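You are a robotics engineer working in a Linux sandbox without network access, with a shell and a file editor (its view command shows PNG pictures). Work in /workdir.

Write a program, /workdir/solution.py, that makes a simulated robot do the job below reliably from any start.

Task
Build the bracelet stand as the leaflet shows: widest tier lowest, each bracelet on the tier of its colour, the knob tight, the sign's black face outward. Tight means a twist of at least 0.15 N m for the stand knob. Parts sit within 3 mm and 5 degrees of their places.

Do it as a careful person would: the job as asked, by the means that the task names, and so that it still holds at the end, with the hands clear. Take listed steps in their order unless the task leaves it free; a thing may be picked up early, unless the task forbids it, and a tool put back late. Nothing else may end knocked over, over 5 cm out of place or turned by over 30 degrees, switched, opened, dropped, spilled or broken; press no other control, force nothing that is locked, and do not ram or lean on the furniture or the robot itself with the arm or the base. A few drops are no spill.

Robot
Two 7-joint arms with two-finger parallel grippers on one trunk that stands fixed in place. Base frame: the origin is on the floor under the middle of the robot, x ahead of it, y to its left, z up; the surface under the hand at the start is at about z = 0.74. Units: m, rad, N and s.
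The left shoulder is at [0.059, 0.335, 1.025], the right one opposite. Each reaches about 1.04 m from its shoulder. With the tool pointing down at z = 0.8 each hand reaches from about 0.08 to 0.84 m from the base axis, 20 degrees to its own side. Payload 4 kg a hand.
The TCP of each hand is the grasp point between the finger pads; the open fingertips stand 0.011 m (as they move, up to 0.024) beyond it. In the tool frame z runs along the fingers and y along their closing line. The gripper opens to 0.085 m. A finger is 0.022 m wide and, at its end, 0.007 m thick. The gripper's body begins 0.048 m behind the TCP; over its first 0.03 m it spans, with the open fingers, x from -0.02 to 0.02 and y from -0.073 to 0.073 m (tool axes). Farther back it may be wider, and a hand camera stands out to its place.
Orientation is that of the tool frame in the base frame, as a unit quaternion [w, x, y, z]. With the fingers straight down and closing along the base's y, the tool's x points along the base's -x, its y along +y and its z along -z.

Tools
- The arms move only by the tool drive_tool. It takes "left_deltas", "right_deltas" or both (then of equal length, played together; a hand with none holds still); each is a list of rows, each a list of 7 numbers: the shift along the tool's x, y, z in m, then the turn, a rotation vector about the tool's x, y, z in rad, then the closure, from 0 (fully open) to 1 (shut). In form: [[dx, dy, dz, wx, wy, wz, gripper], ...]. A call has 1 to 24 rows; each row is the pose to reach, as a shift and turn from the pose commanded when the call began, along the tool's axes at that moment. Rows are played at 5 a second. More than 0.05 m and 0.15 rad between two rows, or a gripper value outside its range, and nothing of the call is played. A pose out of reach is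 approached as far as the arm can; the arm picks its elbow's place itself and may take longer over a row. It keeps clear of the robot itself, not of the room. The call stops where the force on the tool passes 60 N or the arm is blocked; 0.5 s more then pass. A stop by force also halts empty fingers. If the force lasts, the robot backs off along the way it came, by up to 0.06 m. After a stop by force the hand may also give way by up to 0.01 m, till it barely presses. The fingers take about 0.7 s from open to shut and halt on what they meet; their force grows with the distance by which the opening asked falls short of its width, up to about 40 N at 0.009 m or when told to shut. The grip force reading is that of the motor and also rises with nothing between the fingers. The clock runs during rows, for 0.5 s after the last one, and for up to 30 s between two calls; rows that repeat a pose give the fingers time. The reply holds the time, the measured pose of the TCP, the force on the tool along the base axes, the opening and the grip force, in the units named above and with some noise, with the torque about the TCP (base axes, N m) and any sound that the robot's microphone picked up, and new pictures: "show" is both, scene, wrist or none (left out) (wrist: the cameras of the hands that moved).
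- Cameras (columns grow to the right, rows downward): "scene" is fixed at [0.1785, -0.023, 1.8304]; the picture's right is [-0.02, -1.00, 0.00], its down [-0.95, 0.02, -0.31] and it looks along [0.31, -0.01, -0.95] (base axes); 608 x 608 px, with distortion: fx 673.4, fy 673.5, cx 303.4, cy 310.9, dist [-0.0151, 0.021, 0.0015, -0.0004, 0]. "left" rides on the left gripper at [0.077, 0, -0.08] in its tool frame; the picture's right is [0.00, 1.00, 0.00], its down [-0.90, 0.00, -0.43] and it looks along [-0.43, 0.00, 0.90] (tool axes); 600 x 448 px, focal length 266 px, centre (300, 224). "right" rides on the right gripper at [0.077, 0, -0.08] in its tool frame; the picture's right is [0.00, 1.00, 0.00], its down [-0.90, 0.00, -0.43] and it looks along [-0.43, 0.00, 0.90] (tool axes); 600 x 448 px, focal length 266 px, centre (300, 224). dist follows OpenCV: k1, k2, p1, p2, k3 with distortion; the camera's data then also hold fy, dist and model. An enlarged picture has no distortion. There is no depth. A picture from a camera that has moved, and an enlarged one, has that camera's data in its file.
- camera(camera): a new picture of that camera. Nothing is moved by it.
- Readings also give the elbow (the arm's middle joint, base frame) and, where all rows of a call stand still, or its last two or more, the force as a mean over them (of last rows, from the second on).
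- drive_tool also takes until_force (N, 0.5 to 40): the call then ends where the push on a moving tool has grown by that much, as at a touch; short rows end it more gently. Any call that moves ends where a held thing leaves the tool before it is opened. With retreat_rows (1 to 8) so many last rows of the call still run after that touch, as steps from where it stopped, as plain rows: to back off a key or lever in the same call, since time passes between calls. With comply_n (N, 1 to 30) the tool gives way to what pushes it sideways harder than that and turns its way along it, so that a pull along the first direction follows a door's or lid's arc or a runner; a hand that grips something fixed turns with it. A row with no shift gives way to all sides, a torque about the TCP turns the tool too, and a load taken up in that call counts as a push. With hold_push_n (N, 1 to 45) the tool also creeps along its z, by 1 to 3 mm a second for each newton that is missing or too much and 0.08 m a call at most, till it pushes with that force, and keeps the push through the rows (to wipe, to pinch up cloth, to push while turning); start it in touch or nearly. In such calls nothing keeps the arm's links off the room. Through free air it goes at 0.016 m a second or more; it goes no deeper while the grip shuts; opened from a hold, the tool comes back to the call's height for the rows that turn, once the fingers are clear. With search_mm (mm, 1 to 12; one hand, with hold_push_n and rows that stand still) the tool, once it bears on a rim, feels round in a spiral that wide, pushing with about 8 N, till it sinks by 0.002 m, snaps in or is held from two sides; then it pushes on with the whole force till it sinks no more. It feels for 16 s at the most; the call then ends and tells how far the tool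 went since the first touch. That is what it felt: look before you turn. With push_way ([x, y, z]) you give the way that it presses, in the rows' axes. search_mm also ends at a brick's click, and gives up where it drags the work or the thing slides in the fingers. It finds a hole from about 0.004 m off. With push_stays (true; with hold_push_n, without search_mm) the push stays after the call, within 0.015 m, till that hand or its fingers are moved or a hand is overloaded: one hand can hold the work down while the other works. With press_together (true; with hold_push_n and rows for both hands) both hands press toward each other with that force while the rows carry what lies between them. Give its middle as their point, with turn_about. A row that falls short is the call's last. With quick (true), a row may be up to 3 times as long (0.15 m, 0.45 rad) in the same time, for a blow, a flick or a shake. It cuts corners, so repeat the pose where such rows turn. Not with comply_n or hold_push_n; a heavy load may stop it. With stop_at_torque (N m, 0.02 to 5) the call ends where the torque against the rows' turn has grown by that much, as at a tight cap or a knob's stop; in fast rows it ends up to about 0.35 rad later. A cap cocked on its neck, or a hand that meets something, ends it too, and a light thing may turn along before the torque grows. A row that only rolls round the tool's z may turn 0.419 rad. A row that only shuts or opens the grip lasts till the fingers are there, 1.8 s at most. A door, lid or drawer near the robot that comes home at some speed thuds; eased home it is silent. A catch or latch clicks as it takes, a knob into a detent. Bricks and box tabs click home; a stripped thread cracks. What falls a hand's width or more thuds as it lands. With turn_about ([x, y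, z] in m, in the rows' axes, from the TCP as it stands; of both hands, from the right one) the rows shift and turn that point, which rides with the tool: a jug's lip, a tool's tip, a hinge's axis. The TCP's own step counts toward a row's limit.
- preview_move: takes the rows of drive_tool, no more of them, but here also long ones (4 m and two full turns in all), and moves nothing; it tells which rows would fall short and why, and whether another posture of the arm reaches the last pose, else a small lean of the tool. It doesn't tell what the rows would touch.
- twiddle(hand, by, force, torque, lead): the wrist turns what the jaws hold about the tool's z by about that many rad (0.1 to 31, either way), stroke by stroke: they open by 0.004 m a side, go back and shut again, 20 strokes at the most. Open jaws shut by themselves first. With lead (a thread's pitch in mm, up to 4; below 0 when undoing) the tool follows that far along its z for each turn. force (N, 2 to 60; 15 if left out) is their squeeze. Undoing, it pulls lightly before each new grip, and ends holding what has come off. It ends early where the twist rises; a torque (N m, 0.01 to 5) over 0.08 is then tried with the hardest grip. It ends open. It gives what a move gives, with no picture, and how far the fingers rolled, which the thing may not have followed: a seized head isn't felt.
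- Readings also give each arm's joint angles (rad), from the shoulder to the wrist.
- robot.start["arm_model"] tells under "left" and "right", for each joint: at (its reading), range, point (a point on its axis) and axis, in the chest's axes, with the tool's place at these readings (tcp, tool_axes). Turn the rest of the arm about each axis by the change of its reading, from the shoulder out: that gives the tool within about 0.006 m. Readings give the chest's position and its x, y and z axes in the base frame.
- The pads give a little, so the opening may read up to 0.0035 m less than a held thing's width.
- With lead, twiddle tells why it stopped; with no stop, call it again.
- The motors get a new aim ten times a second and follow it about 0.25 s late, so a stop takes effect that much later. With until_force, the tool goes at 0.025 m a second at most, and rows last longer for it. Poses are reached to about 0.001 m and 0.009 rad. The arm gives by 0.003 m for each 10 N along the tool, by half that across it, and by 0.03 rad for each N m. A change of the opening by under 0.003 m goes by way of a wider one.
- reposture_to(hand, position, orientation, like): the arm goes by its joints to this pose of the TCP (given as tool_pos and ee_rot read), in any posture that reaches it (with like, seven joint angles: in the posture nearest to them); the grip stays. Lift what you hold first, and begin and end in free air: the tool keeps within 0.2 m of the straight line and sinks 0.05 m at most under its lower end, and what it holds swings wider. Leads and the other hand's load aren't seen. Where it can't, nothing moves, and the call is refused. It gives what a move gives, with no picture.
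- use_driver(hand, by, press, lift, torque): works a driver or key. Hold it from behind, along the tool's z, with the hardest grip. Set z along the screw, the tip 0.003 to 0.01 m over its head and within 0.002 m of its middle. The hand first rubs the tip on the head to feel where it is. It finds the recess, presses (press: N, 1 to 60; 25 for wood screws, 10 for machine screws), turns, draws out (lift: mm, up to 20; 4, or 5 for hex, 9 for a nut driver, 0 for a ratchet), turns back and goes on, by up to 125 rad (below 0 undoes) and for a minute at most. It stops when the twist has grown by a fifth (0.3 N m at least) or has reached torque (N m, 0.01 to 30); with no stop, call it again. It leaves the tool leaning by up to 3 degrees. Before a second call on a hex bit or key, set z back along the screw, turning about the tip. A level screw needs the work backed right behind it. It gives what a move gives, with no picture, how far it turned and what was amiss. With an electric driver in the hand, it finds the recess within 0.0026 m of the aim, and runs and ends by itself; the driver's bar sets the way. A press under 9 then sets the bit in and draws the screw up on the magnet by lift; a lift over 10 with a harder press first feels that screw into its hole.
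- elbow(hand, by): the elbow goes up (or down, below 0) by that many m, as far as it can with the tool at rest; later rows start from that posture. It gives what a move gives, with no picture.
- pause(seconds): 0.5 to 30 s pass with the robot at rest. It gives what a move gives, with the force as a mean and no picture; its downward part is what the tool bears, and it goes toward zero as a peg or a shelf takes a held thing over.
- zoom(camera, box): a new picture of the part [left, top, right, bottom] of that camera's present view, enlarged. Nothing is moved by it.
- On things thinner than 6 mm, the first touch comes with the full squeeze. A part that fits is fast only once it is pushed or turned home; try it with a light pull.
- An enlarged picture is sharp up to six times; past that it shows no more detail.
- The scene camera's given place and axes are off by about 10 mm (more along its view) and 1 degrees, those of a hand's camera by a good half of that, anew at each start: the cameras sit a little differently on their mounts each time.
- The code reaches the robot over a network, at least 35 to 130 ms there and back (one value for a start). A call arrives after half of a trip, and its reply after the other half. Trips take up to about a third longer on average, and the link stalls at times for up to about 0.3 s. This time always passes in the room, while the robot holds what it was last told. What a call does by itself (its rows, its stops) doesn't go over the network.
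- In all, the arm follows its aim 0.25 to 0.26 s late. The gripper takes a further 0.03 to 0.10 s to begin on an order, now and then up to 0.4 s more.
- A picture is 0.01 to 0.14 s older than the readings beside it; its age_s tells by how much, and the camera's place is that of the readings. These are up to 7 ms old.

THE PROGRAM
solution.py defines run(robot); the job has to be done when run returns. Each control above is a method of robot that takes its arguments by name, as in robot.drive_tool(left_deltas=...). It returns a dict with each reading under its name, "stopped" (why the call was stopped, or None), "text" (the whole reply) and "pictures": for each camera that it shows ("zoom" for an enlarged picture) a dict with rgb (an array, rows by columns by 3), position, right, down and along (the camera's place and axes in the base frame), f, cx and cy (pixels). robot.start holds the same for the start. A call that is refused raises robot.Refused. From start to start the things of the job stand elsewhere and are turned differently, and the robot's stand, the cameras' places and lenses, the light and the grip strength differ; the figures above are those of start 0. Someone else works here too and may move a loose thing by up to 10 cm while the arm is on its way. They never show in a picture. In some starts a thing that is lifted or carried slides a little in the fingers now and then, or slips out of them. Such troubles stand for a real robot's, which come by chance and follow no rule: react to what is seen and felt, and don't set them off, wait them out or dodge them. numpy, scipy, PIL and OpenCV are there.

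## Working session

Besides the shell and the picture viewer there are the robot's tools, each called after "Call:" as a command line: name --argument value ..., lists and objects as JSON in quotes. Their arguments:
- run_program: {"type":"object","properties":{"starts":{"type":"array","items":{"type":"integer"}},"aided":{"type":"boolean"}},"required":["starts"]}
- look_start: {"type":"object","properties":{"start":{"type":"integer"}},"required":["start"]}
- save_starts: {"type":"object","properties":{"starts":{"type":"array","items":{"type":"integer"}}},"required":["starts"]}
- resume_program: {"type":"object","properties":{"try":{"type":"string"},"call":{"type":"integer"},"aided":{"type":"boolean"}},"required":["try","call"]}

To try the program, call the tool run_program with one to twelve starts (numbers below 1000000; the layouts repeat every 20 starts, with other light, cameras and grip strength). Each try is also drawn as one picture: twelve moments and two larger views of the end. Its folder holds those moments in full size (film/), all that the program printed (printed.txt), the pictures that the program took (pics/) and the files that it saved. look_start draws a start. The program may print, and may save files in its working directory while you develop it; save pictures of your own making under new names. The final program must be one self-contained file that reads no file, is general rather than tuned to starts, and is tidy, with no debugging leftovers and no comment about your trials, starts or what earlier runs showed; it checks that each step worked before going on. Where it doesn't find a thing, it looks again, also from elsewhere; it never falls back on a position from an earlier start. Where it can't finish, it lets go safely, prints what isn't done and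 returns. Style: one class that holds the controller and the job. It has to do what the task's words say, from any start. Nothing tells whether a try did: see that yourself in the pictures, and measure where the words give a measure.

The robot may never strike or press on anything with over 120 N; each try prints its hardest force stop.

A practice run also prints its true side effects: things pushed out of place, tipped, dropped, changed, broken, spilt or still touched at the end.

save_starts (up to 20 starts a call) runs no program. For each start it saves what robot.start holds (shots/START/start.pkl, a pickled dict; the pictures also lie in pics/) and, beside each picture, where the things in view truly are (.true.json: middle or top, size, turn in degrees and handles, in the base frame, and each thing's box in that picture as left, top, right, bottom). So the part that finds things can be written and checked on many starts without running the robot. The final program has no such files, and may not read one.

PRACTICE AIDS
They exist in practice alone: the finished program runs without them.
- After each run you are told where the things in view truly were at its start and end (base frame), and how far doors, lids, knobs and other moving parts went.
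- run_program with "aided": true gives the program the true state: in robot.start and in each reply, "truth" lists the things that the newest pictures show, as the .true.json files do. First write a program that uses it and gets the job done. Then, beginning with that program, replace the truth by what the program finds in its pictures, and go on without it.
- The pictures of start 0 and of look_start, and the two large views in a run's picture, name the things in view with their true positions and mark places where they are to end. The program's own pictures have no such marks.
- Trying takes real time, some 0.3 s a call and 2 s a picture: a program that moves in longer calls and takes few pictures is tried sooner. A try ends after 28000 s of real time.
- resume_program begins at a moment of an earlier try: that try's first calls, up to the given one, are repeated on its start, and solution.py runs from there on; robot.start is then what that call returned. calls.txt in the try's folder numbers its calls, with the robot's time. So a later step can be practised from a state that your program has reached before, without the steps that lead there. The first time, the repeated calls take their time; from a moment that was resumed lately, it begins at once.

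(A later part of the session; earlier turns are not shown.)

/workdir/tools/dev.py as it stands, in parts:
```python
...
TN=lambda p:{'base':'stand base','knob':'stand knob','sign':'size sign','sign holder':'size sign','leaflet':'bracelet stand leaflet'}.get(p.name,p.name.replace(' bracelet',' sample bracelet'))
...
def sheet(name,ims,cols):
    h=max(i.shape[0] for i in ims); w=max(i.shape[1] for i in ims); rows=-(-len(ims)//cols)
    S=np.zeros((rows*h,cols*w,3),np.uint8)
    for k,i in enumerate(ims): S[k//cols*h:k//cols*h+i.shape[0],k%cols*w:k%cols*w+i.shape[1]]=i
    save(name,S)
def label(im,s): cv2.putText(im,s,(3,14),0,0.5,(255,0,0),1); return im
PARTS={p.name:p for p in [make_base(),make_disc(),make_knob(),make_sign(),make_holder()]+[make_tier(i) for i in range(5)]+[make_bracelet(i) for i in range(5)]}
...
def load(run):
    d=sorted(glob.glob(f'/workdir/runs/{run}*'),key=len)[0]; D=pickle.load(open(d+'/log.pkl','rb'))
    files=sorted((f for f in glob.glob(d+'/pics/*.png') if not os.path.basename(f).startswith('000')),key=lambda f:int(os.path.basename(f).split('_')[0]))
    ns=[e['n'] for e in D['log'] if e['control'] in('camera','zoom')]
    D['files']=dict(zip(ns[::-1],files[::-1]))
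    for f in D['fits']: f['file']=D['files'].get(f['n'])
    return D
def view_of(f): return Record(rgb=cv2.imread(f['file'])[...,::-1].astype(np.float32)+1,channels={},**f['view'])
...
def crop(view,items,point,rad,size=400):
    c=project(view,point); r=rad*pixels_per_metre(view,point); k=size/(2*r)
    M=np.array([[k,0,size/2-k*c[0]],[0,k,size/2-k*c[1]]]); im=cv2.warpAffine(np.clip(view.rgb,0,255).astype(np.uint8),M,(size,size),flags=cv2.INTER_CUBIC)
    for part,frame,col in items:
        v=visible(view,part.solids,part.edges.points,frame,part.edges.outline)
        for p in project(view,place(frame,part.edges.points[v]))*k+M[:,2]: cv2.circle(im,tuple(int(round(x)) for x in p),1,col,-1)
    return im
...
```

Call:
run_program --starts '[200,201,202,203,205,207,208,209,210,211,213,214]' --aided true

```text
start 200: the program ran to its end; ended at 693 s after 342 calls; force stops 0; side effects: none; picture: runs/020_start200/film.png
truly, at the start (base frame, m): stand base middle [0.456, -0.063, 0.757], turned -90.0 degrees; purple tier middle [0.427, 0.258, 0.761], turned -149.0 degrees; purple sample bracelet middle [0.59, -0.344, 0.749], turned 104.0 degrees; teal tier middle [0.523, -0.196, 0.761], turned -87.0 degrees; teal sample bracelet middle [0.409, 0.106, 0.749], turned -145.0 degrees; yellow tier middle [0.548, 0.1, 0.761], turned -74.0 degrees; yellow sample bracelet middle [0.399, -0.197, 0.749], turned 77.0 degrees; pink tier middle [0.392, -0.352, 0.761], turned -80.0 degrees; pink sample bracelet middle [0.677, 0.139, 0.749], turned -132.0 degrees; white tier middle [0.75, 0.271, 0.771], turned 135.0 degrees; white sample bracelet middle [0.808, -0.344, 0.749], turned 17.0 degrees; top disc middle [0.654, -0.228, 0.749], turned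 97.0 degrees; size sign middle [0.658, 0.025, 0.77], turned -90.0 degrees; stand knob middle [0.606, -0.078, 0.75], turned 65.0 degrees; red buckle socket middle [0.621, -0.523, 0.746], turned -175.0 degrees; thumb nut middle [0.713, -0.53, 0.747], turned -90.0 degrees
truly, at the end (base frame, m): stand base middle [0.456, -0.063, 0.757], turned -90.0 degrees; purple tier middle [0.536, 0.144, 0.786], turned -141.0 degrees; purple sample bracelet middle [0.59, -0.344, 0.749], turned 104.0 degrees; teal tier middle [0.65, -0.377, 0.773], turned -85.0 degrees; teal sample bracelet middle [0.409, 0.106, 0.749], turned -145.0 degrees; yellow tier middle [0.549, 0.101, 0.761], turned -75.0 degrees; yellow sample bracelet middle [0.399, -0.197, 0.749], turned 77.0 degrees; pink tier middle [0.392, -0.352, 0.761], turned -80.0 degrees; pink sample bracelet middle [0.537, 0.055, 0.766], turned -153.0 degrees; white tier middle [0.506, 0.013, 0.796], turned 148.0 degrees; white sample bracelet middle [0.808, -0.344, 0.749], turned 17.0 degrees; top disc middle [0.59, -0.034, 0.762], turned 110.0 degrees; size sign middle [0.612, 0.074, 0.748], turned -95.0 degrees; stand knob middle [0.579, -0.065, 0.75], turned 118.0 degrees
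left camera: its views of the tiers disagree

start 201: the program ran to its end; ended at 589 s after 290 calls; force stops 0; side effects: none; picture: runs/020_start201/film.png
truly, at the start (base frame, m): stand base middle [0.454, 0.007, 0.757], turned -94.0 degrees; purple tier middle [0.358, 0.346, 0.761], turned 90.0 degrees; purple sample bracelet middle [0.481, -0.275, 0.749], turned 123.0 degrees; teal tier middle [0.461, -0.138, 0.761], turned -77.0 degrees; teal sample bracelet middle [0.326, 0.178, 0.749], turned -16.0 degrees; yellow tier middle [0.486, 0.167, 0.761], turned 154.0 degrees; yellow sample bracelet middle [0.272, -0.018, 0.749], turned 170.0 degrees; pink tier middle [0.347, -0.298, 0.761], turned -104.0 degrees; pink sample bracelet middle [0.531, 0.301, 0.749], turned 115.0 degrees; white tier middle [0.642, 0.3, 0.771], turned -92.0 degrees; white sample bracelet middle [0.618, -0.226, 0.749], turned 18.0 degrees; top disc middle [0.631, -0.092, 0.749], turned -122.0 degrees; size sign middle [0.608, 0.075, 0.77], turned -90.0 degrees; stand knob middle [0.619, 0.213, 0.75], turned -159.0 degrees
truly, at the end (base frame, m): stand base middle [0.454, 0.007, 0.757], turned -94.0 degrees; purple tier middle [0.358, 0.346, 0.761], turned 90.0 degrees; purple sample bracelet middle [0.403, -0.009, 0.773], turned 121.0 degrees; teal tier middle [0.461, -0.138, 0.761], turned -77.0 degrees; teal sample bracelet middle [0.326, 0.178, 0.749], turned -16.0 degrees; yellow tier middle [0.651, 0.249, 0.767], turned 150.0 degrees; yellow sample bracelet middle [0.272, -0.018, 0.749], turned 170.0 degrees; pink tier middle [0.556, -0.26, 0.771], turned -96.0 degrees; pink sample bracelet middle [0.531, 0.301, 0.749], turned 115.0 degrees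; white tier middle [0.633, 0.319, 0.771], turned -94.0 degrees; white sample bracelet middle [0.619, -0.226, 0.749], turned 18.0 degrees; top disc middle [0.379, -0.001, 0.791], turned -123.0 degrees; size sign middle [0.556, 0.053, 0.756], turned -92.0 degrees; stand knob middle [0.611, 0.2, 0.75], turned -180.0 degrees; red buckle socket middle [0.571, -0.473, 0.746], turned -175.0 degrees

start 202: the program ran to its end; ended at 662 s after 314 calls; force stops 0; side effects: sample knob was dropped, not set down; sample tier18 was dropped, not set down; sample tier16 was dropped, not set down; sample tier17 was dropped, not set down; picture: runs/020_start202/film.png
truly, at the start (base frame, m): stand base middle [0.435, 0.057, 0.757], turned -96.0 degrees; purple tier middle [0.287, 0.358, 0.761], turned -107.0 degrees; purple sample bracelet middle [0.396, -0.227, 0.749], turned 118.0 degrees; teal tier middle [0.454, -0.082, 0.761], turned -86.0 degrees; teal sample bracelet middle [0.303, 0.208, 0.749], turned 126.0 degrees; yellow tier middle [0.443, 0.246, 0.761], turned 1.0 degrees; yellow sample bracelet middle [0.255, -0.043, 0.749], turned 16.0 degrees; pink tier middle [0.225, -0.196, 0.761], turned -158.0 degrees; pink sample bracelet middle [0.454, 0.375, 0.749], turned 151.0 degrees; white tier middle [0.556, 0.256, 0.771], turned 174.0 degrees; white sample bracelet middle [0.52, -0.251, 0.749], turned -158.0 degrees; top disc middle [0.583, -0.054, 0.749], turned 100.0 degrees; size sign middle [0.558, 0.125, 0.77], turned -90.0 degrees; stand knob middle [0.272, 0.045, 0.75], turned 35.0 degrees; bracelet stand leaflet middle [0.789, 0.111, 0.873], turned -80.0 degrees; red buckle socket middle [0.521, -0.423, 0.746], turned -175.0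 degrees
truly, at the end (base frame, m): stand base middle [0.435, 0.057, 0.757], turned -96.0 degrees; purple tier middle [0.287, 0.358, 0.761], turned -107.0 degrees; purple sample bracelet middle [0.324, -0.029, 0.757], turned 109.0 degrees; teal tier middle [0.454, -0.082, 0.761], turned -86.0 degrees; teal sample bracelet middle [0.303, 0.208, 0.749], turned 126.0 degrees; yellow tier middle [0.392, -0.052, 0.776], turned -3.0 degrees; yellow sample bracelet middle [0.251, -0.045, 0.749], turned 17.0 degrees; pink tier middle [0.523, -0.052, 0.775], turned -152.0 degrees; pink sample bracelet middle [0.454, 0.375, 0.749], turned 151.0 degrees; white tier middle [0.286, 0.201, 0.789], turned 178.0 degrees; white sample bracelet middle [0.52, -0.251, 0.749], turned -158.0 degrees; top disc middle [0.489, 0.017, 0.78], turned 101.0 degrees; size sign middle [0.552, 0.037, 0.775], turned 5.0 degrees; stand knob middle [0.334, 0.036, 0.75], turned 93.0 degrees; red buckle socket middle [0.521, -0.423, 0.746], turned -175.0 degrees; cuff loom bed middle [0.555, -0.7, 0.761], turned -90.0 degrees

start 203: the program ran to its end; ended at 635 s after 311 calls; force stops 0; side effects: sample band16 on the floor; picture: runs/020_start203/film.png
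truly, at the start (base frame, m): stand base middle [0.53, -0.089, 0.757], turned -96.0 degrees; purple tier middle [0.493, 0.211, 0.761], turned 40.0 degrees; purple sample bracelet middle [0.536, -0.401, 0.749], turned 69.0 degrees; teal tier middle [0.538, -0.261, 0.761], turned -84.0 degrees; teal sample bracelet middle [0.346, -0.044, 0.749], turned 3.0 degrees; yellow tier middle [0.516, 0.062, 0.761], turned 100.0 degrees; yellow sample bracelet middle [0.392, -0.287, 0.749], turned -134.0 degrees; pink tier middle [0.379, -0.465, 0.761], turned 86.0 degrees; pink sample bracelet middle [0.34, 0.102, 0.749], turned 159.0 degrees; white tier middle [0.67, 0.153, 0.771], turned 54.0 degrees; white sample bracelet middle [0.76, -0.451, 0.749], turned 10.0 degrees; top disc middle [0.668, -0.271, 0.749], turned 92.0 degrees; size sign middle [0.658, -0.025, 0.77], turned -90.0 degrees; stand knob middle [0.379, -0.133, 0.75], turned -40.0 degrees; bracelet stand leaflet middle [0.845, -0.134, 0.873], turned -90.0 degrees; red buckle socket middle [0.621, -0.573, 0.746], turned -175.0 degrees
truly, at the end (base frame, m): stand base middle [0.53, -0.089, 0.757], turned -96.0 degrees; purple tier middle [0.699, -0.027, 0.771], turned 34.0 degrees; purple sample bracelet middle [0.536, -0.401, 0.749], turned 69.0 degrees; teal tier middle [0.397, -0.204, 0.77], turned -81.0 degrees; teal sample bracelet middle [0.346, -0.044, 0.749], turned 3.0 degrees; yellow tier middle [0.516, 0.062, 0.761], turned 100.0 degrees; yellow sample bracelet middle [0.392, -0.287, 0.749], turned -134.0 degrees; pink tier middle [0.556, -0.285, 0.761], turned 89.0 degrees; pink sample bracelet middle [0.34, 0.102, 0.749], turned 159.0 degrees; white tier middle [0.67, 0.155, 0.771],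 turned 54.0 degrees; top disc middle [0.483, -0.11, 0.773], turned 96.0 degrees; size sign middle [0.66, 0.065, 0.749], turned 119.0 degrees; stand knob middle [0.399, -0.127, 0.75], turned -40.0 degrees

start 205: the program ran to its end; ended at 613 s after 298 calls; force stops 0; side effects: sample tier20 was dropped, not set down; sample tier16 was dropped, not set down; sample knob was dropped, not set down; picture: runs/020_start205/film.png
truly, at the start (base frame, m): stand base middle [0.494, -0.05, 0.757], turned -90.0 degrees; purple tier middle [0.402, 0.214, 0.761], turned -126.0 degrees; purple sample bracelet middle [0.522, -0.323, 0.749], turned 132.0 degrees; teal tier middle [0.541, -0.192, 0.761], turned -81.0 degrees; teal sample bracelet middle [0.36, 0.065, 0.749], turned -89.0 degrees; yellow tier middle [0.571, 0.102, 0.761], turned 51.0 degrees; yellow sample bracelet middle [0.361, -0.196, 0.749], turned -176.0 degrees; pink tier middle [0.378, -0.333, 0.761], turned 32.0 degrees; pink sample bracelet middle [0.537, 0.236, 0.749], turned 89.0 degrees; white tier middle [0.651, 0.268, 0.771], turned -47.0 degrees; white sample bracelet middle [0.662, -0.28, 0.749], turned -88.0 degrees; top disc middle [0.666, -0.168, 0.749], turned 104.0 degrees; size sign middle [0.658, 0.025, 0.77], turned -90.0 degrees; stand knob middle [0.703, -0.059, 0.75], turned 74.0 degrees; red buckle socket middle [0.621, -0.523, 0.746], turned -175.0 degrees
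truly, at the end (base frame, m): stand base middle [0.494, -0.05, 0.757], turned -90.0 degrees; purple tier middle [0.49, 0.204, 0.774], turned -124.0 degrees; purple sample bracelet middle [0.522, -0.323, 0.749], turned 132.0 degrees; teal tier middle [0.301, 0.272, 0.761], turned -90.0 degrees; teal sample bracelet middle [0.36, 0.065, 0.749], turned -89.0 degrees; yellow tier middle [0.571, 0.102, 0.761], turned 51.0 degrees; yellow sample bracelet middle [0.513, -0.283, 0.761], turned -175.0 degrees; pink tier middle [0.378, -0.333, 0.761], turned 32.0 degrees; pink sample bracelet middle [0.537, 0.236, 0.749], turned 89.0 degrees; white tier middle [0.673, 0.167, 0.761], turned -57.0 degrees; white sample bracelet middle [0.662, -0.28, 0.749], turned -88.0 degrees; top disc middle [0.46, -0.283, 0.767], turned 116.0 degrees; size sign middle [0.603, -0.035, 0.742], turned -89.0 degrees; stand knob middle [0.628, -0.16, 0.75], turned -62.0 degrees

start 207: the program ran to its end; ended at 660 s after 297 calls; force stops 0; side effects: none; picture: runs/020_start207/film.png
truly, at the start (base frame, m): stand base middle [0.394, -0.1, 0.757], turned -90.0 degrees; purple tier middle [0.352, 0.185, 0.761], turned 104.0 degrees; purple sample bracelet middle [0.427, -0.402, 0.749], turned 72.0 degrees; teal tier middle [0.458, -0.238, 0.761], turned -94.0 degrees; teal sample bracelet middle [0.225, -0.105, 0.749], turned -13.0 degrees; yellow tier middle [0.443, 0.038, 0.761], turned 109.0 degrees; yellow sample bracelet middle [0.324, -0.235, 0.749], turned -155.0 degrees; pink tier middle [0.277, -0.436, 0.761], turned 173.0 degrees; pink sample bracelet middle [0.309, 0.03, 0.749], turned -7.0 degrees; white tier middle [0.546, 0.209, 0.771],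 turned -125.0 degrees; white sample bracelet middle [0.609, -0.393, 0.749], turned -118.0 degrees; top disc middle [0.597, -0.258, 0.749], turned 92.0 degrees; size sign middle [0.558, -0.025, 0.77], turned -90.0 degrees; stand knob middle [0.533, -0.131, 0.75], turned 8.0 degrees; bracelet stand leaflet middle [0.79, -0.091, 0.873], turned -102.0 degrees; red buckle socket middle [0.521, -0.573, 0.746], turned -175.0 degrees
truly, at the end (base frame, m): stand base middle [0.394, -0.1, 0.757], turned -90.0 degrees; purple tier middle [0.527, 0.031, 0.775], turned 112.0 degrees; purple sample bracelet middle [0.427, -0.402, 0.749], turned 72.0 degrees; teal tier middle [0.458, -0.238, 0.761], turned -94.0 degrees; teal sample bracelet middle [0.225, -0.105, 0.749], turned -13.0 degrees; yellow tier middle [0.443, 0.038, 0.761], turned 109.0 degrees; yellow sample bracelet middle [0.302, -0.28, 0.749], turned 1.0 degrees; pink tier middle [0.524, -0.226, 0.777], turned -166.0 degrees; pink sample bracelet middle [0.309, 0.03, 0.749], turned -7.0 degrees; white tier middle [0.449, -0.06, 0.781], turned 178.0 degrees; white sample bracelet middle [0.609, -0.393, 0.749], turned -118.0 degrees; top disc middle [0.488, -0.165, 0.767], turned 66.0 degrees; size sign middle [0.498, 0.038, 0.751], turned -98.0 degrees; stand knob middle [0.518, -0.126, 0.75], turned 22.0 degrees; red buckle socket middle [0.521, -0.573, 0.746], turned -175.0 degrees

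start 208: the program ran to its end; ended at 661 s after 320 calls; force stops 0; side effects: sample tier18 was dropped, not set down; sample tier17 was dropped, not set down; sample tier16 was dropped, not set down; picture: runs/020_start208/film.png
truly, at the start (base frame, m): stand base middle [0.444, -0.05, 0.757], turned -90.0 degrees; purple tier middle [0.431, 0.151, 0.761], turned 68.0 degrees; purple sample bracelet middle [0.494, -0.389, 0.749], turned -162.0 degrees; teal tier middle [0.476, -0.249, 0.761], turned -103.0 degrees; teal sample bracelet middle [0.296, -0.02, 0.749], turned -76.0 degrees; yellow tier middle [0.722, 0.274, 0.761], turned -108.0 degrees; yellow sample bracelet middle [0.329, -0.213, 0.749], turned 82.0 degrees; pink tier middle [0.336, -0.349, 0.761], turned 88.0 degrees; pink sample bracelet middle [0.595, 0.321, 0.749], turned 168.0 degrees; white tier middle [0.576, 0.203, 0.771], turned -173.0 degrees; white sample bracelet middle [0.645, -0.293, 0.749], turned 56.0 degrees; top disc middle [0.645, -0.141, 0.749], turned -3.0 degrees; size sign middle [0.608, 0.025, 0.77], turned -90.0 degrees; stand knob middle [0.561, -0.079, 0.75], turned 111.0 degrees; red buckle socket middle [0.571, -0.523, 0.746], turned -175.0 degrees; thumb nut middle [0.663, -0.53, 0.747], turned -90.0 degrees
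truly, at the end (base frame, m): stand base middle [0.444, -0.05, 0.757], turned -90.0 degrees; purple tier middle [0.431, 0.151, 0.761], turned 68.0 degrees; purple sample bracelet middle [0.494, -0.389, 0.749], turned -162.0 degrees; teal tier middle [0.476, -0.249, 0.761], turned -103.0 degrees; teal sample bracelet middle [0.55, -0.082, 0.769], turned -80.0 degrees; yellow tier middle [0.663, 0.072, 0.761], turned 110.0 degrees; yellow sample bracelet middle [0.329, -0.213, 0.749], turned 82.0 degrees; pink tier middle [0.379, -0.043, 0.795], turned 90.0 degrees; pink sample bracelet middle [0.595, 0.321, 0.749], turned 168.0 degrees; white tier middle [0.557, 0.002, 0.784], turned -149.0 degrees; white sample bracelet middle [0.645, -0.293, 0.749], turned 56.0 degrees; top disc middle [0.379, -0.103, 0.773], turned -1.0 degrees; size sign middle [0.534, 0.085, 0.742], turned -92.0 degrees; stand knob middle [0.514, -0.064, 0.774], turned 103.0 degrees; red buckle socket middle [0.571, -0.523, 0.746], turned -175.0 degrees

start 209: the program ran to its end; ended at 544 s after 265 calls; force stops 0; side effects: none; picture: runs/020_start209/film.png
truly, at the start (base frame, m): stand base middle [0.394, -0.15, 0.757], turned -90.0 degrees; purple tier middle [0.306, 0.225, 0.761], turned 147.0 degrees; purple sample bracelet middle [0.47, -0.521, 0.749], turned -120.0 degrees; teal tier middle [0.436, -0.303, 0.761], turned -148.0 degrees; teal sample bracelet middle [0.273, 0.037, 0.749], turned -45.0 degrees; yellow tier middle [0.452, 0.006, 0.761], turned 0.0 degrees; yellow sample bracelet middle [0.282, -0.288, 0.749], turned -96.0 degrees; pink tier middle [0.321, -0.475, 0.761], turned 116.0 degrees; pink sample bracelet middle [0.464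, 0.134, 0.749], turned 71.0 degrees; white tier middle [0.659, 0.145, 0.771], turned 36.0 degrees; white sample bracelet middle [0.607, -0.474, 0.749], turned 22.0 degrees; top disc middle [0.568, -0.305, 0.749], turned 90.0 degrees; size sign middle [0.558, -0.075, 0.77], turned -90.0 degrees; stand knob middle [0.556, -0.2, 0.75], turned 24.0 degrees; red buckle socket middle [0.521, -0.623, 0.746], turned -175.0 degrees; thumb nut middle [0.613, -0.63, 0.747], turned -90.0 degrees
truly, at the end (base frame, m): stand base middle [0.394, -0.15, 0.757], turned -90.0 degrees; purple tier middle [0.414, 0.037, 0.785], turned 157.0 degrees; purple sample bracelet middle [0.47, -0.521, 0.749], turned -120.0 degrees; teal tier middle [0.436, -0.303, 0.761], turned -148.0 degrees; teal sample bracelet middle [0.441, -0.062, 0.766], turned -43.0 degrees; yellow tier middle [0.452, 0.006, 0.761], turned 0.0 degrees; yellow sample bracelet middle [0.282, -0.288, 0.749], turned -96.0 degrees; pink tier middle [0.321, -0.475, 0.761], turned 118.0 degrees; pink sample bracelet middle [0.464, 0.134, 0.749], turned 71.0 degrees; white tier middle [0.659, 0.145, 0.771], turned 36.0 degrees; white sample bracelet middle [0.607, -0.474, 0.749], turned 22.0 degrees; top disc middle [0.469, -0.569, 0.763], turned 102.0 degrees; size sign middle [0.547, 0.041, 0.775], turned 178.0 degrees; stand knob middle [0.539, -0.184, 0.753], turned -85.0 degrees; red buckle socket middle [0.521, -0.623, 0.746], turned -175.0 degrees

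start 210: the program ran to its end; ended at 598 s after 292 calls; force stops 1, the hardest at 61 N; side effects: none; picture: runs/020_start210/film.png
truly, at the start (base frame, m): stand base middle [0.494, 0.0, 0.757], turned -90.0 degrees; purple tier middle [0.403, 0.302, 0.761], turned 50.0 degrees; purple sample bracelet middle [0.541, -0.289, 0.749], turned 131.0 degrees; teal tier middle [0.526, -0.148, 0.761], turned -91.0 degrees; teal sample bracelet middle [0.422, 0.161, 0.749], turned 89.0 degrees; yellow tier middle [0.553, 0.171, 0.761], turned -86.0 degrees; yellow sample bracelet middle [0.344, -0.171, 0.749], turned -21.0 degrees; pink tier middle [0.39, -0.391, 0.761], turned 93.0 degrees; pink sample bracelet middle [0.554, 0.306, 0.749], turned 53.0 degrees; white tier middle [0.684, 0.251, 0.771], turned 116.0 degrees; white sample bracelet middle [0.678, -0.291, 0.749], turned 118.0 degrees; top disc middle [0.674, -0.089, 0.749], turned 67.0 degrees; size sign middle [0.658, 0.075, 0.77], turned -90.0 degrees; stand knob middle [0.359, -0.034, 0.75], turned -5.0 degrees
truly, at the end (base frame, m): stand base middle [0.494, 0.0, 0.757], turned -90.0 degrees; purple tier middle [0.613, 0.214, 0.778], turned 60.0 degrees; purple sample bracelet middle [0.541, -0.289, 0.749], turned 131.0 degrees; teal tier middle [0.526, -0.148, 0.761], turned -91.0 degrees; teal sample bracelet middle [0.422, 0.161, 0.749], turned 89.0 degrees; yellow tier middle [0.555, 0.17, 0.761], turned -85.0 degrees; yellow sample bracelet middle [0.344, -0.171, 0.749], turned -21.0 degrees; pink tier middle [0.39, -0.391, 0.761], turned 93.0 degrees; pink sample bracelet middle [0.522, 0.221, 0.754], turned 29.0 degrees; white tier middle [0.456, 0.321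, 0.771], turned 102.0 degrees; white sample bracelet middle [0.678, -0.291, 0.749], turned 118.0 degrees; top disc middle [0.552, 0.114, 0.766], turned 57.0 degrees; size sign middle [0.637, 0.181, 0.742], turned -89.0 degrees; stand knob middle [0.416, -0.02, 0.774], turned 0.0 degrees

start 211: the program ran to its end; ended at 610 s after 300 calls; force stops 0; side effects: none; picture: runs/020_start211/film.png
truly, at the start (base frame, m): stand base middle [0.399, -0.109, 0.757], turned -93.0 degrees; purple tier middle [0.273, 0.102, 0.761], turned -148.0 degrees; purple sample bracelet middle [0.44, -0.395, 0.749], turned 129.0 degrees; teal tier middle [0.443, -0.25, 0.761], turned -86.0 degrees; teal sample bracelet middle [0.251, -0.099, 0.749], turned 173.0 degrees; yellow tier middle [0.456, 0.061, 0.761], turned -87.0 degrees; yellow sample bracelet middle [0.296, -0.325, 0.749], turned -12.0 degrees; pink tier middle [0.282, -0.454, 0.761], turned 16.0 degrees; pink sample bracelet middle [0.435, 0.221, 0.749], turned 99.0 degrees; white tier middle [0.648, 0.227, 0.771], turned -87.0 degrees; white sample bracelet middle [0.578, -0.409, 0.749], turned 137.0 degrees; top disc middle [0.586, -0.291, 0.749], turned -91.0 degrees; size sign middle [0.558, -0.025, 0.77], turned -90.0 degrees; stand knob middle [0.569, -0.118, 0.75], turned -18.0 degrees; red buckle socket middle [0.521, -0.573, 0.746], turned -175.0 degrees; thumb nut middle [0.613, -0.58, 0.747], turned -90.0 degrees
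truly, at the end (base frame, m): stand base middle [0.399, -0.109, 0.757], turned -93.0 degrees; purple tier middle [0.394, 0.062, 0.782], turned -152.0 degrees; purple sample bracelet middle [0.44, -0.395, 0.749], turned 129.0 degrees; teal tier middle [0.443, -0.25, 0.761], turned -86.0 degrees; teal sample bracelet middle [0.251, -0.099, 0.749], turned 173.0 degrees; yellow tier middle [0.457, 0.061, 0.761], turned -87.0 degrees; yellow sample bracelet middle [0.305, -0.301, 0.749], turned 2.0 degrees; pink tier middle [0.313, -0.368, 0.772], turned 25.0 degrees; pink sample bracelet middle [0.435, 0.221, 0.749], turned 99.0 degrees; white tier middle [0.467, 0.12, 0.792], turned -85.0 degrees; white sample bracelet middle [0.578, -0.409, 0.749], turned 137.0 degrees; top disc middle [0.507, -0.427, 0.758], turned -88.0 degrees; size sign middle [0.519, 0.056, 0.748], turned 81.0 degrees; stand knob middle [0.524, -0.114, 0.75], turned -22.0 degrees; red buckle socket middle [0.521, -0.573, 0.746], turned -175.0 degrees

start 213: the program ran to its end; ended at 608 s after 292 calls; force stops 0; side effects: none; picture: runs/020_start213/film.png
truly, at the start (base frame, m): stand base middle [0.41, 0.001, 0.757], turned -98.0 degrees; purple tier middle [0.324, 0.283, 0.761], turned 91.0 degrees; purple sample bracelet middle [0.426, -0.272, 0.749], turned 146.0 degrees; teal tier middle [0.443, -0.15, 0.761], turned -86.0 degrees; teal sample bracelet middle [0.249, 0.1, 0.749], turned -166.0 degrees; yellow tier middle [0.445, 0.159, 0.761], turned -97.0 degrees; yellow sample bracelet middle [0.226, -0.11, 0.749], turned 125.0 degrees; pink tier middle [0.279, -0.244, 0.761], turned 23.0 degrees; pink sample bracelet middle [0.458, 0.329, 0.749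], turned 96.0 degrees; white tier middle [0.576, 0.236, 0.771], turned -30.0 degrees; white sample bracelet middle [0.66, -0.242, 0.749], turned -162.0 degrees; top disc middle [0.556, -0.131, 0.749], turned -5.0 degrees; size sign middle [0.558, 0.075, 0.77], turned -90.0 degrees; stand knob middle [0.276, -0.008, 0.75], turned -27.0 degrees; bracelet stand leaflet middle [0.774, 0.108, 0.873], turned -86.0 degrees; red buckle socket middle [0.521, -0.473, 0.746], turned -175.0 degrees
truly, at the end (base frame, m): stand base middle [0.41, 0.001, 0.757], turned -98.0 degrees; purple tier middle [0.323, 0.282, 0.761], turned 91.0 degrees; purple sample bracelet middle [0.425, -0.272, 0.749], turned 147.0 degrees; teal tier middle [0.553, -0.1, 0.77], turned -84.0 degrees; teal sample bracelet middle [0.249, 0.1, 0.749], turned -166.0 degrees; yellow tier middle [0.355, 0.309, 0.786], turned -98.0 degrees; yellow sample bracelet middle [0.226, -0.11, 0.749], turned 125.0 degrees; pink tier middle [0.411, -0.099, 0.775], turned 25.0 degrees; pink sample bracelet middle [0.458, 0.329, 0.749], turned 96.0 degrees; white tier middle [0.576, 0.236, 0.771], turned -30.0 degrees; white sample bracelet middle [0.476, -0.216, 0.749], turned 174.0 degrees; top disc middle [0.543, -0.169, 0.749], turned 0.0 degrees; size sign middle [0.53, 0.109, 0.766], turned -86.0 degrees; stand knob middle [0.346, -0.006, 0.774], turned -27.0 degrees; red buckle socket middle [0.521, -0.473, 0.746], turned -175.0 degrees; long post middle [0.621, -0.565, 0.77], turned -95.0 degrees

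start 214: the program ran to its end; ended at 625 s after 303 calls; force stops 0; side effects: none; picture: runs/020_start214/film.png
truly, at the start (base frame, m): stand base middle [0.508, -0.099, 0.757], turned -94.0 degrees; purple tier middle [0.381, 0.271, 0.761], turned -139.0 degrees; purple sample bracelet middle [0.509, -0.419, 0.749], turned 128.0 degrees; teal tier middle [0.536, -0.248, 0.761], turned -85.0 degrees; teal sample bracelet middle [0.43, 0.069, 0.749], turned 120.0 degrees; yellow tier middle [0.562, 0.042, 0.761], turned -76.0 degrees; yellow sample bracelet middle [0.401, -0.246, 0.749], turned -131.0 degrees; pink tier middle [0.376, -0.387, 0.761], turned -106.0 degrees; pink sample bracelet middle [0.53, 0.231, 0.749], turned 94.0 degrees; white tier middle [0.797, 0.134, 0.771], turned 175.0 degrees; white sample bracelet middle [0.646, -0.427, 0.749], turned -37.0 degrees; top disc middle [0.662, -0.145, 0.749], turned -105.0 degrees; size sign middle [0.658, -0.025, 0.77], turned -90.0 degrees; stand knob middle [0.38, -0.085, 0.75], turned 115.0 degrees; bracelet stand leaflet middle [0.849, -0.176, 0.873], turned -83.0 degrees
truly, at the end (base frame, m): stand base middle [0.508, -0.099, 0.757], turned -94.0 degrees; purple tier middle [0.439, 0.017, 0.782], turned -145.0 degrees; purple sample bracelet middle [0.509, -0.419, 0.749], turned 128.0 degrees; teal tier middle [0.3, -0.039, 0.761], turned -90.0 degrees; teal sample bracelet middle [0.43, 0.069, 0.749], turned 120.0 degrees; yellow tier middle [0.687, -0.072, 0.78], turned -73.0 degrees; yellow sample bracelet middle [0.401, -0.246, 0.749], turned -131.0 degrees; pink tier middle [0.376, -0.387, 0.761], turned -106.0 degrees; pink sample bracelet middle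 [0.679, 0.033, 0.756], turned 78.0 degrees; white tier middle [0.797, 0.134, 0.771], turned 175.0 degrees; white sample bracelet middle [0.646, -0.427, 0.749], turned -37.0 degrees; top disc middle [0.698, -0.013, 0.769], turned -119.0 degrees; size sign middle [0.624, 0.007, 0.766], turned -89.0 degrees; stand knob middle [0.43, -0.09, 0.774], turned 113.0 degrees
```

```bash
cd /workdir; grep -h -E '#### fell|!! ' runs/020_*/dev.txt | sed -E 's/^ *[0-9]+ +[0-9.]+ (#### fell )?//' | sort | awk '{print}' | cut -c1-130; grep -B8 -A3 'force on the' runs/020_start210/dev.txt | cut -c1-150 | tail -22
```

```text
!! calibrate its views of the tiers disagree
!! exp it can't be measured where it was seen
!! exp it slipped out of the fingers
!! exp the fingers met something on their way down
!! exp the left hand fell short (None)
!! exp the left hand fell short (None)
!! exp the left hand fell short (stopped in row 2 (left hand): the force on the tool passed its limit at 61 N (the readings are fr
!! exp the right hand fell short (None)
!! exp the right hand fell short (None)
!! exp the right hand fell short (stopped in row 2 (right hand): the held thing left the tool; the commanded pose is now the measu
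!! measure it can't be measured where it was seen
!! move the left hand fell short (None)
!! move the left hand fell short (None)
!! move the left hand fell short (stopped in row 2 (left hand): the force on the tool passed its limit at 61 N (the readings are f
!! move the right hand fell short (None)
!! move the right hand fell short (None)
!! move the right hand fell short (stopped in row 2 (right hand): the held thing left the tool; the commanded pose is now the meas
!! pick the fingers met something on their way down
!! play it slipped out of the fingers
knob from [335 50 887] at [0.334, 0.036, 0.75] tilt 180 yaw 93.0 [0.74, 0.761]
knob from [346 -4 922] at [0.346, -0.006, 0.774] tilt 0 yaw -27.0 [0.764, 0.785]
knob from [397 -128 866] at [0.399, -0.127, 0.75] tilt 0 yaw -40.0 [0.74, 0.761]
knob from [416 -21 844] at [0.416, -0.02, 0.774] tilt 0 yaw 0.0 [0.764, 0.785]
knob from [431 -90 824] at [0.43, -0.09, 0.774] tilt 0 yaw 113.0 [0.764, 0.785]
knob from [483 -173 932] at [0.539, -0.184, 0.753] tilt 84 yaw -85.0 [0.734, 0.773]
knob from [511 -65 820] at [0.514, -0.064, 0.774] tilt 0 yaw 103.0 [0.764, 0.785]
knob from [520 -127 912] at [0.518, -0.126, 0.75] tilt 0 yaw 22.0 [0.74, 0.761]
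knob from [524 -115 844] at [0.524, -0.114, 0.75] tilt 0 yaw -22.0 [0.74, 0.761]
knob from [541 -69 832] at [0.579, -0.065, 0.75] tilt 180 yaw 117.0 [0.74, 0.761]
knob from [610 200 898] at [0.611, 0.2, 0.75] tilt 0 yaw -180.0 [0.74, 0.761]
knob from [612 -53 929] at [0.622, -0.158, 0.753] tilt 154 yaw -62.0 [0.735, 0.772]
pink bracelet from [540 215 855] at [0.529, 0.217, 0.764] tilt 32 yaw 43.0 [0.73, 0.798]
pink bracelet from [560 76 906] at [0.551, 0.065, 0.768] tilt 44 yaw -141.0 [0.721, 0.815]
pink bracelet from [679 24 891] at [0.679, 0.031, 0.756] tilt 15 yaw 79.0 [0.731, 0.781]
pink tier from [311 -366 841] at [0.313, -0.368, 0.772] tilt 14 yaw 25.0 [0.737, 0.806]
pink tier from [381 -46 939] at [0.379, -0.043, 0.795] tilt 12 yaw 90.0 [0.764, 0.825]
pink tier from [411 -88 831] at [0.411, -0.099, 0.775] tilt 18 yaw 25.0 [0.735, 0.814]
pink tier from [489 -225 831] at [0.524, -0.226, 0.777] tilt 23 yaw -166.0 [0.74, 0.815]
pink tier from [491 -39 891] at [0.513, -0.046, 0.782] tilt 31 yaw -151.0 [0.731, 0.832]
pink tier from [552 -263 844] at [0.556, -0.26, 0.771] tilt 13 yaw -96.0 [0.736, 0.805]
pink tier from [557 -284 912] at [0.556, -0.285, 0.761] tilt 0 yaw 89.0 [0.74, 0.783]
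purple bracelet from [323 -21 825] at [0.326, -0.028, 0.756] tilt 13 yaw 110.0 [0.736, 0.776]
purple bracelet from [399 -9 906] at [0.404, -0.009, 0.773] tilt 0 yaw 120.0 [0.762, 0.784]
purple tier from [423 5 908] at [0.414, 0.037, 0.785] tilt 29 yaw 157.0 [0.735, 0.835]
purple tier from [439 17 867] at [0.439, 0.017, 0.782] tilt 4 yaw -145.0 [0.756, 0.809]
purple tier from [466 63 875] at [0.403, 0.067, 0.784] tilt 27 yaw -153.0 [0.732, 0.835]
purple tier from [494 207 879] at [0.49, 0.204, 0.774] tilt 14 yaw -124.0 [0.735, 0.813]
purple tier from [530 33 829] at [0.527, 0.031, 0.775] tilt 0 yaw 112.0 [0.753, 0.797]
purple tier from [540 129 831] at [0.536, 0.144, 0.786] tilt 30 yaw -141.0 [0.731, 0.841]
purple tier from [562 180 915] at [0.613, 0.214, 0.778] tilt 19 yaw 60.0 [0.738, 0.818]
purple tier from [675 -37 901] at [0.699, -0.027, 0.771] tilt 11 yaw 34.0 [0.736, 0.806]
sign from [475 -73 884] at [0.484, 0.056, 0.775] tilt 180 yaw 91.0 [0.749, 0.801]
sign from [526 56 926] at [0.53, 0.109, 0.766] tilt 0 yaw -86.0 [0.74, 0.792]
sign from [533 -38 861] at [0.502, 0.037, 0.749] tilt 75 yaw -104.0 [0.74, 0.758]
sign from [534 -86 898] at [0.547, 0.041, 0.775] tilt 90 yaw 178.0 [0.74, 0.81]
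sign from [535 39 824] at [0.556, 0.053, 0.756] tilt 58 yaw -92.0 [0.74, 0.771]
sign from [543 116 887] at [0.552, 0.037, 0.775] tilt 90 yaw 5.0 [0.74, 0.81]
sign from [561 1 931] at [0.561, 0.075, 0.766] tilt 0 yaw -96.0 [0.74, 0.792]
sign from [578 -13 827] at [0.609, 0.075, 0.748] tilt 102 yaw -96.0 [0.74, 0.756]
sign from [617 5 861] at [0.603, -0.035, 0.742] tilt 90 yaw -89.0 [0.74, 0.745]
sign from [621 -46 830] at [0.624, 0.007, 0.766] tilt 0 yaw -89.0 [0.74, 0.792]
sign from [622 57 881] at [0.605, 0.167, 0.75] tilt 72 yaw -91.0 [0.74, 0.76]
sign from [634 -39 932] at [0.659, 0.047, 0.751] tilt 91 yaw -84.0 [0.74, 0.762]
teal bracelet from [439 -70 940] at [0.441, -0.062, 0.766] tilt 15 yaw -43.0 [0.741, 0.792]
teal bracelet from [545 -76 916] at [0.55, -0.082, 0.769] tilt 42 yaw -80.0 [0.722, 0.816]
teal tier from [399 -200 873] at [0.397, -0.204, 0.77] tilt 11 yaw -81.0 [0.74, 0.801]
teal tier from [567 -86 926] at [0.568, -0.081, 0.772] tilt 13 yaw -83.0 [0.736, 0.808]
teal tier from [646 -378 835] at [0.65, -0.377, 0.773] tilt 14 yaw -85.0 [0.736, 0.809]
top disc from [379 -101 903] at [0.379, -0.103, 0.773] tilt 0 yaw -1.0 [0.764, 0.782]
top disc from [380 -0 879] at [0.379, -0.001, 0.791] tilt 0 yaw -123.0 [0.782, 0.8]
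top disc from [468 -563 876] at [0.469, -0.569, 0.763] tilt 22 yaw 102.0 [0.737, 0.789]
top disc from [473 -191 903] at [0.464, -0.184, 0.778] tilt 7 yaw 88.0 [0.763, 0.793]
top disc from [477 22 827] at [0.489, 0.017, 0.78] tilt 10 yaw 101.0 [0.763, 0.797]
top disc from [479 -291 838] at [0.46, -0.283, 0.767] tilt 30 yaw 116.0 [0.732, 0.802]
top disc from [482 -113 842] at [0.483, -0.11, 0.773] tilt 0 yaw 96.0 [0.764, 0.782]
top disc from [500 -420 935] at [0.507, -0.427, 0.758] tilt 14 yaw -88.0 [0.737, 0.78]
top disc from [554 151 885] at [0.555, 0.13, 0.77] tilt 35 yaw 55.0 [0.731, 0.809]
top disc from [588 -44 914] at [0.59, -0.034, 0.762] tilt 20 yaw 110.0 [0.734, 0.79]
top disc from [686 -2 832] at [0.698, -0.013, 0.77] tilt 34 yaw -121.0 [0.734, 0.806]
white bracelet from [465 -222 932] at [0.476, -0.216, 0.749] tilt 0 yaw 174.0 [0.738, 0.76]
white bracelet from [529 -234 869] at [0.518, -0.226, 0.766] tilt 37 yaw 24.0 [0.732, 0.8]
white tier from [286 200 909] at [0.286, 0.201, 0.789] tilt 0 yaw 178.0 [0.758, 0.82]
white tier from [438 15 838] at [0.449, -0.06, 0.781] tilt 92 yaw 178.0 [0.722, 0.841]
white tier from [439 76 920] at [0.467, 0.12, 0.792] tilt 48 yaw -85.0 [0.728, 0.856]
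white tier from [445 322 849] at [0.46, 0.329, 0.787] tilt 28 yaw 104.0 [0.736, 0.838]
white tier from [522 35 893] at [0.508, 0.02, 0.797] tilt 3 yaw 146.0 [0.763, 0.832]
white tier from [562 22 937] at [0.557, 0.012, 0.785] tilt 22 yaw -145.0 [0.735, 0.835]
white tier from [599 117 895] at [0.673, 0.167, 0.761] tilt 126 yaw -57.0 [0.709, 0.813]
yellow bracelet from [509 -288 869] at [0.516, -0.284, 0.76] tilt 21 yaw -174.0 [0.735, 0.785]
yellow tier from [361 313 839] at [0.355, 0.309, 0.786] tilt 36 yaw -98.0 [0.729, 0.842]
yellow tier from [394 -53 937] at [0.392, -0.052, 0.776] tilt 7 yaw -3.0 [0.749, 0.804]
yellow tier from [548 50 936] at [0.663, 0.072, 0.761] tilt 145 yaw 110.0 [0.716, 0.806]
yellow tier from [662 260 826] at [0.655, 0.267, 0.79] tilt 50 yaw 161.0 [0.725, 0.856]
yellow tier from [695 -43 886] at [0.687, -0.072, 0.78] tilt 25 yaw -73.0 [0.736, 0.824]
 240  486.6 ==== drop yellow tier
 240  486.6 plan yellow tier: left yaw 30 lean 0 seat 0
 243  497.9    fit yellow tier pic 243 share 0.60 moved [-1.2 -0.6 0.0] err[-0.2 0.4 -0.1] yaw-4.0 tilt 0/0
 243  497.9    fit yellow tier pic 243 share 0.61 moved [-1.1 1.4 0.0] err[-0.1 0.4 -0.1] yaw-4.0 tilt 0/0
 244  497.9    fit yellow tier pic 244 share 0.74 moved [0.1 -0.1 -0.0] err[-0.0 0.2 -0.1] yaw-4.0 tilt 0/0
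 244  497.9 measure yellow tier err[-0.0 0.2 -0.1] yaw-0.2 tilt 0/0
 244  497.9 plan yellow tier: left yaw 34 lean 0 seat 0
 247  506.9    fit yellow tier pic 247 share 0.52 moved [0.5 -0.3 -0.0] err[0.4 -0.1 -0.2] yaw-0.2 tilt 0/0
 254  515.0    drive_tool says: stops so far: 1, the hardest at 61 N | stopped in row 2 (left hand): the force on the tool passed its limit at 61 N (t
 254  515.0 !! move the left hand fell short (stopped in row 2 (left hand): the force on the tool passed its limit at 61 N (the readings are from afte
 254  515.0 !! exp the left hand fell short (stopped in row 2 (left hand): the force on the tool passed its limit at 61 N (the readings are from after
 255  517.0    drive_tool says: stops so far: 1, the hardest at 61 N
 256  521.3    reposture_to says: stops so far: 1, the hardest at 61 N
 257  522.4    pause says: stops so far: 1, the hardest at 61 N
```

```bash
cd /workdir && cat > tools/cases.py <<'E'
exec(open('/workdir/tools/dev.py').read())
def cases(run='020'):
    out=[]
    for d in sorted(glob.glob(f'/workdir/runs/{run}_*')):
        if not os.path.exists(d+'/cases.pkl'): continue
        D=load(os.path.basename(d))
        for c in pickle.load(open(d+'/cases.pkl','rb')):
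            c['run']=d[-3:]; c['files']=D['files']; c['t']=c['truth'][TN(PARTS[c['part']])]; c['kind']=PARTS[c['part']].kind; out.append(c)
    return out
def vw(c,b): return view_of(dict(file=c['files'][b['n']],view=b['view']))
def title(c): return '%s %s t%d'%(c['run'],c['part'],c['t']['tilt'])
E
cat > /tmp/v.py <<'E'
exec(open('/workdir/tools/cases.py').read())
import sys
C=[c for c in cases() if c['kind']==sys.argv[1]]
ims=[]
for c in C:
    for b in c['views']:
        ims.append(label(crop(vw(c,b),[],np.array(c['t']['centre']),float(sys.argv[2]),200),title(c)))
sheet('/tmp/a.png',ims,9)
E
python3 /tmp/v.py sign 0.06; cp /tmp/a.png /tmp/sign.png; python3 /tmp/v.py knob 0.03
```

```text
(no output)
```

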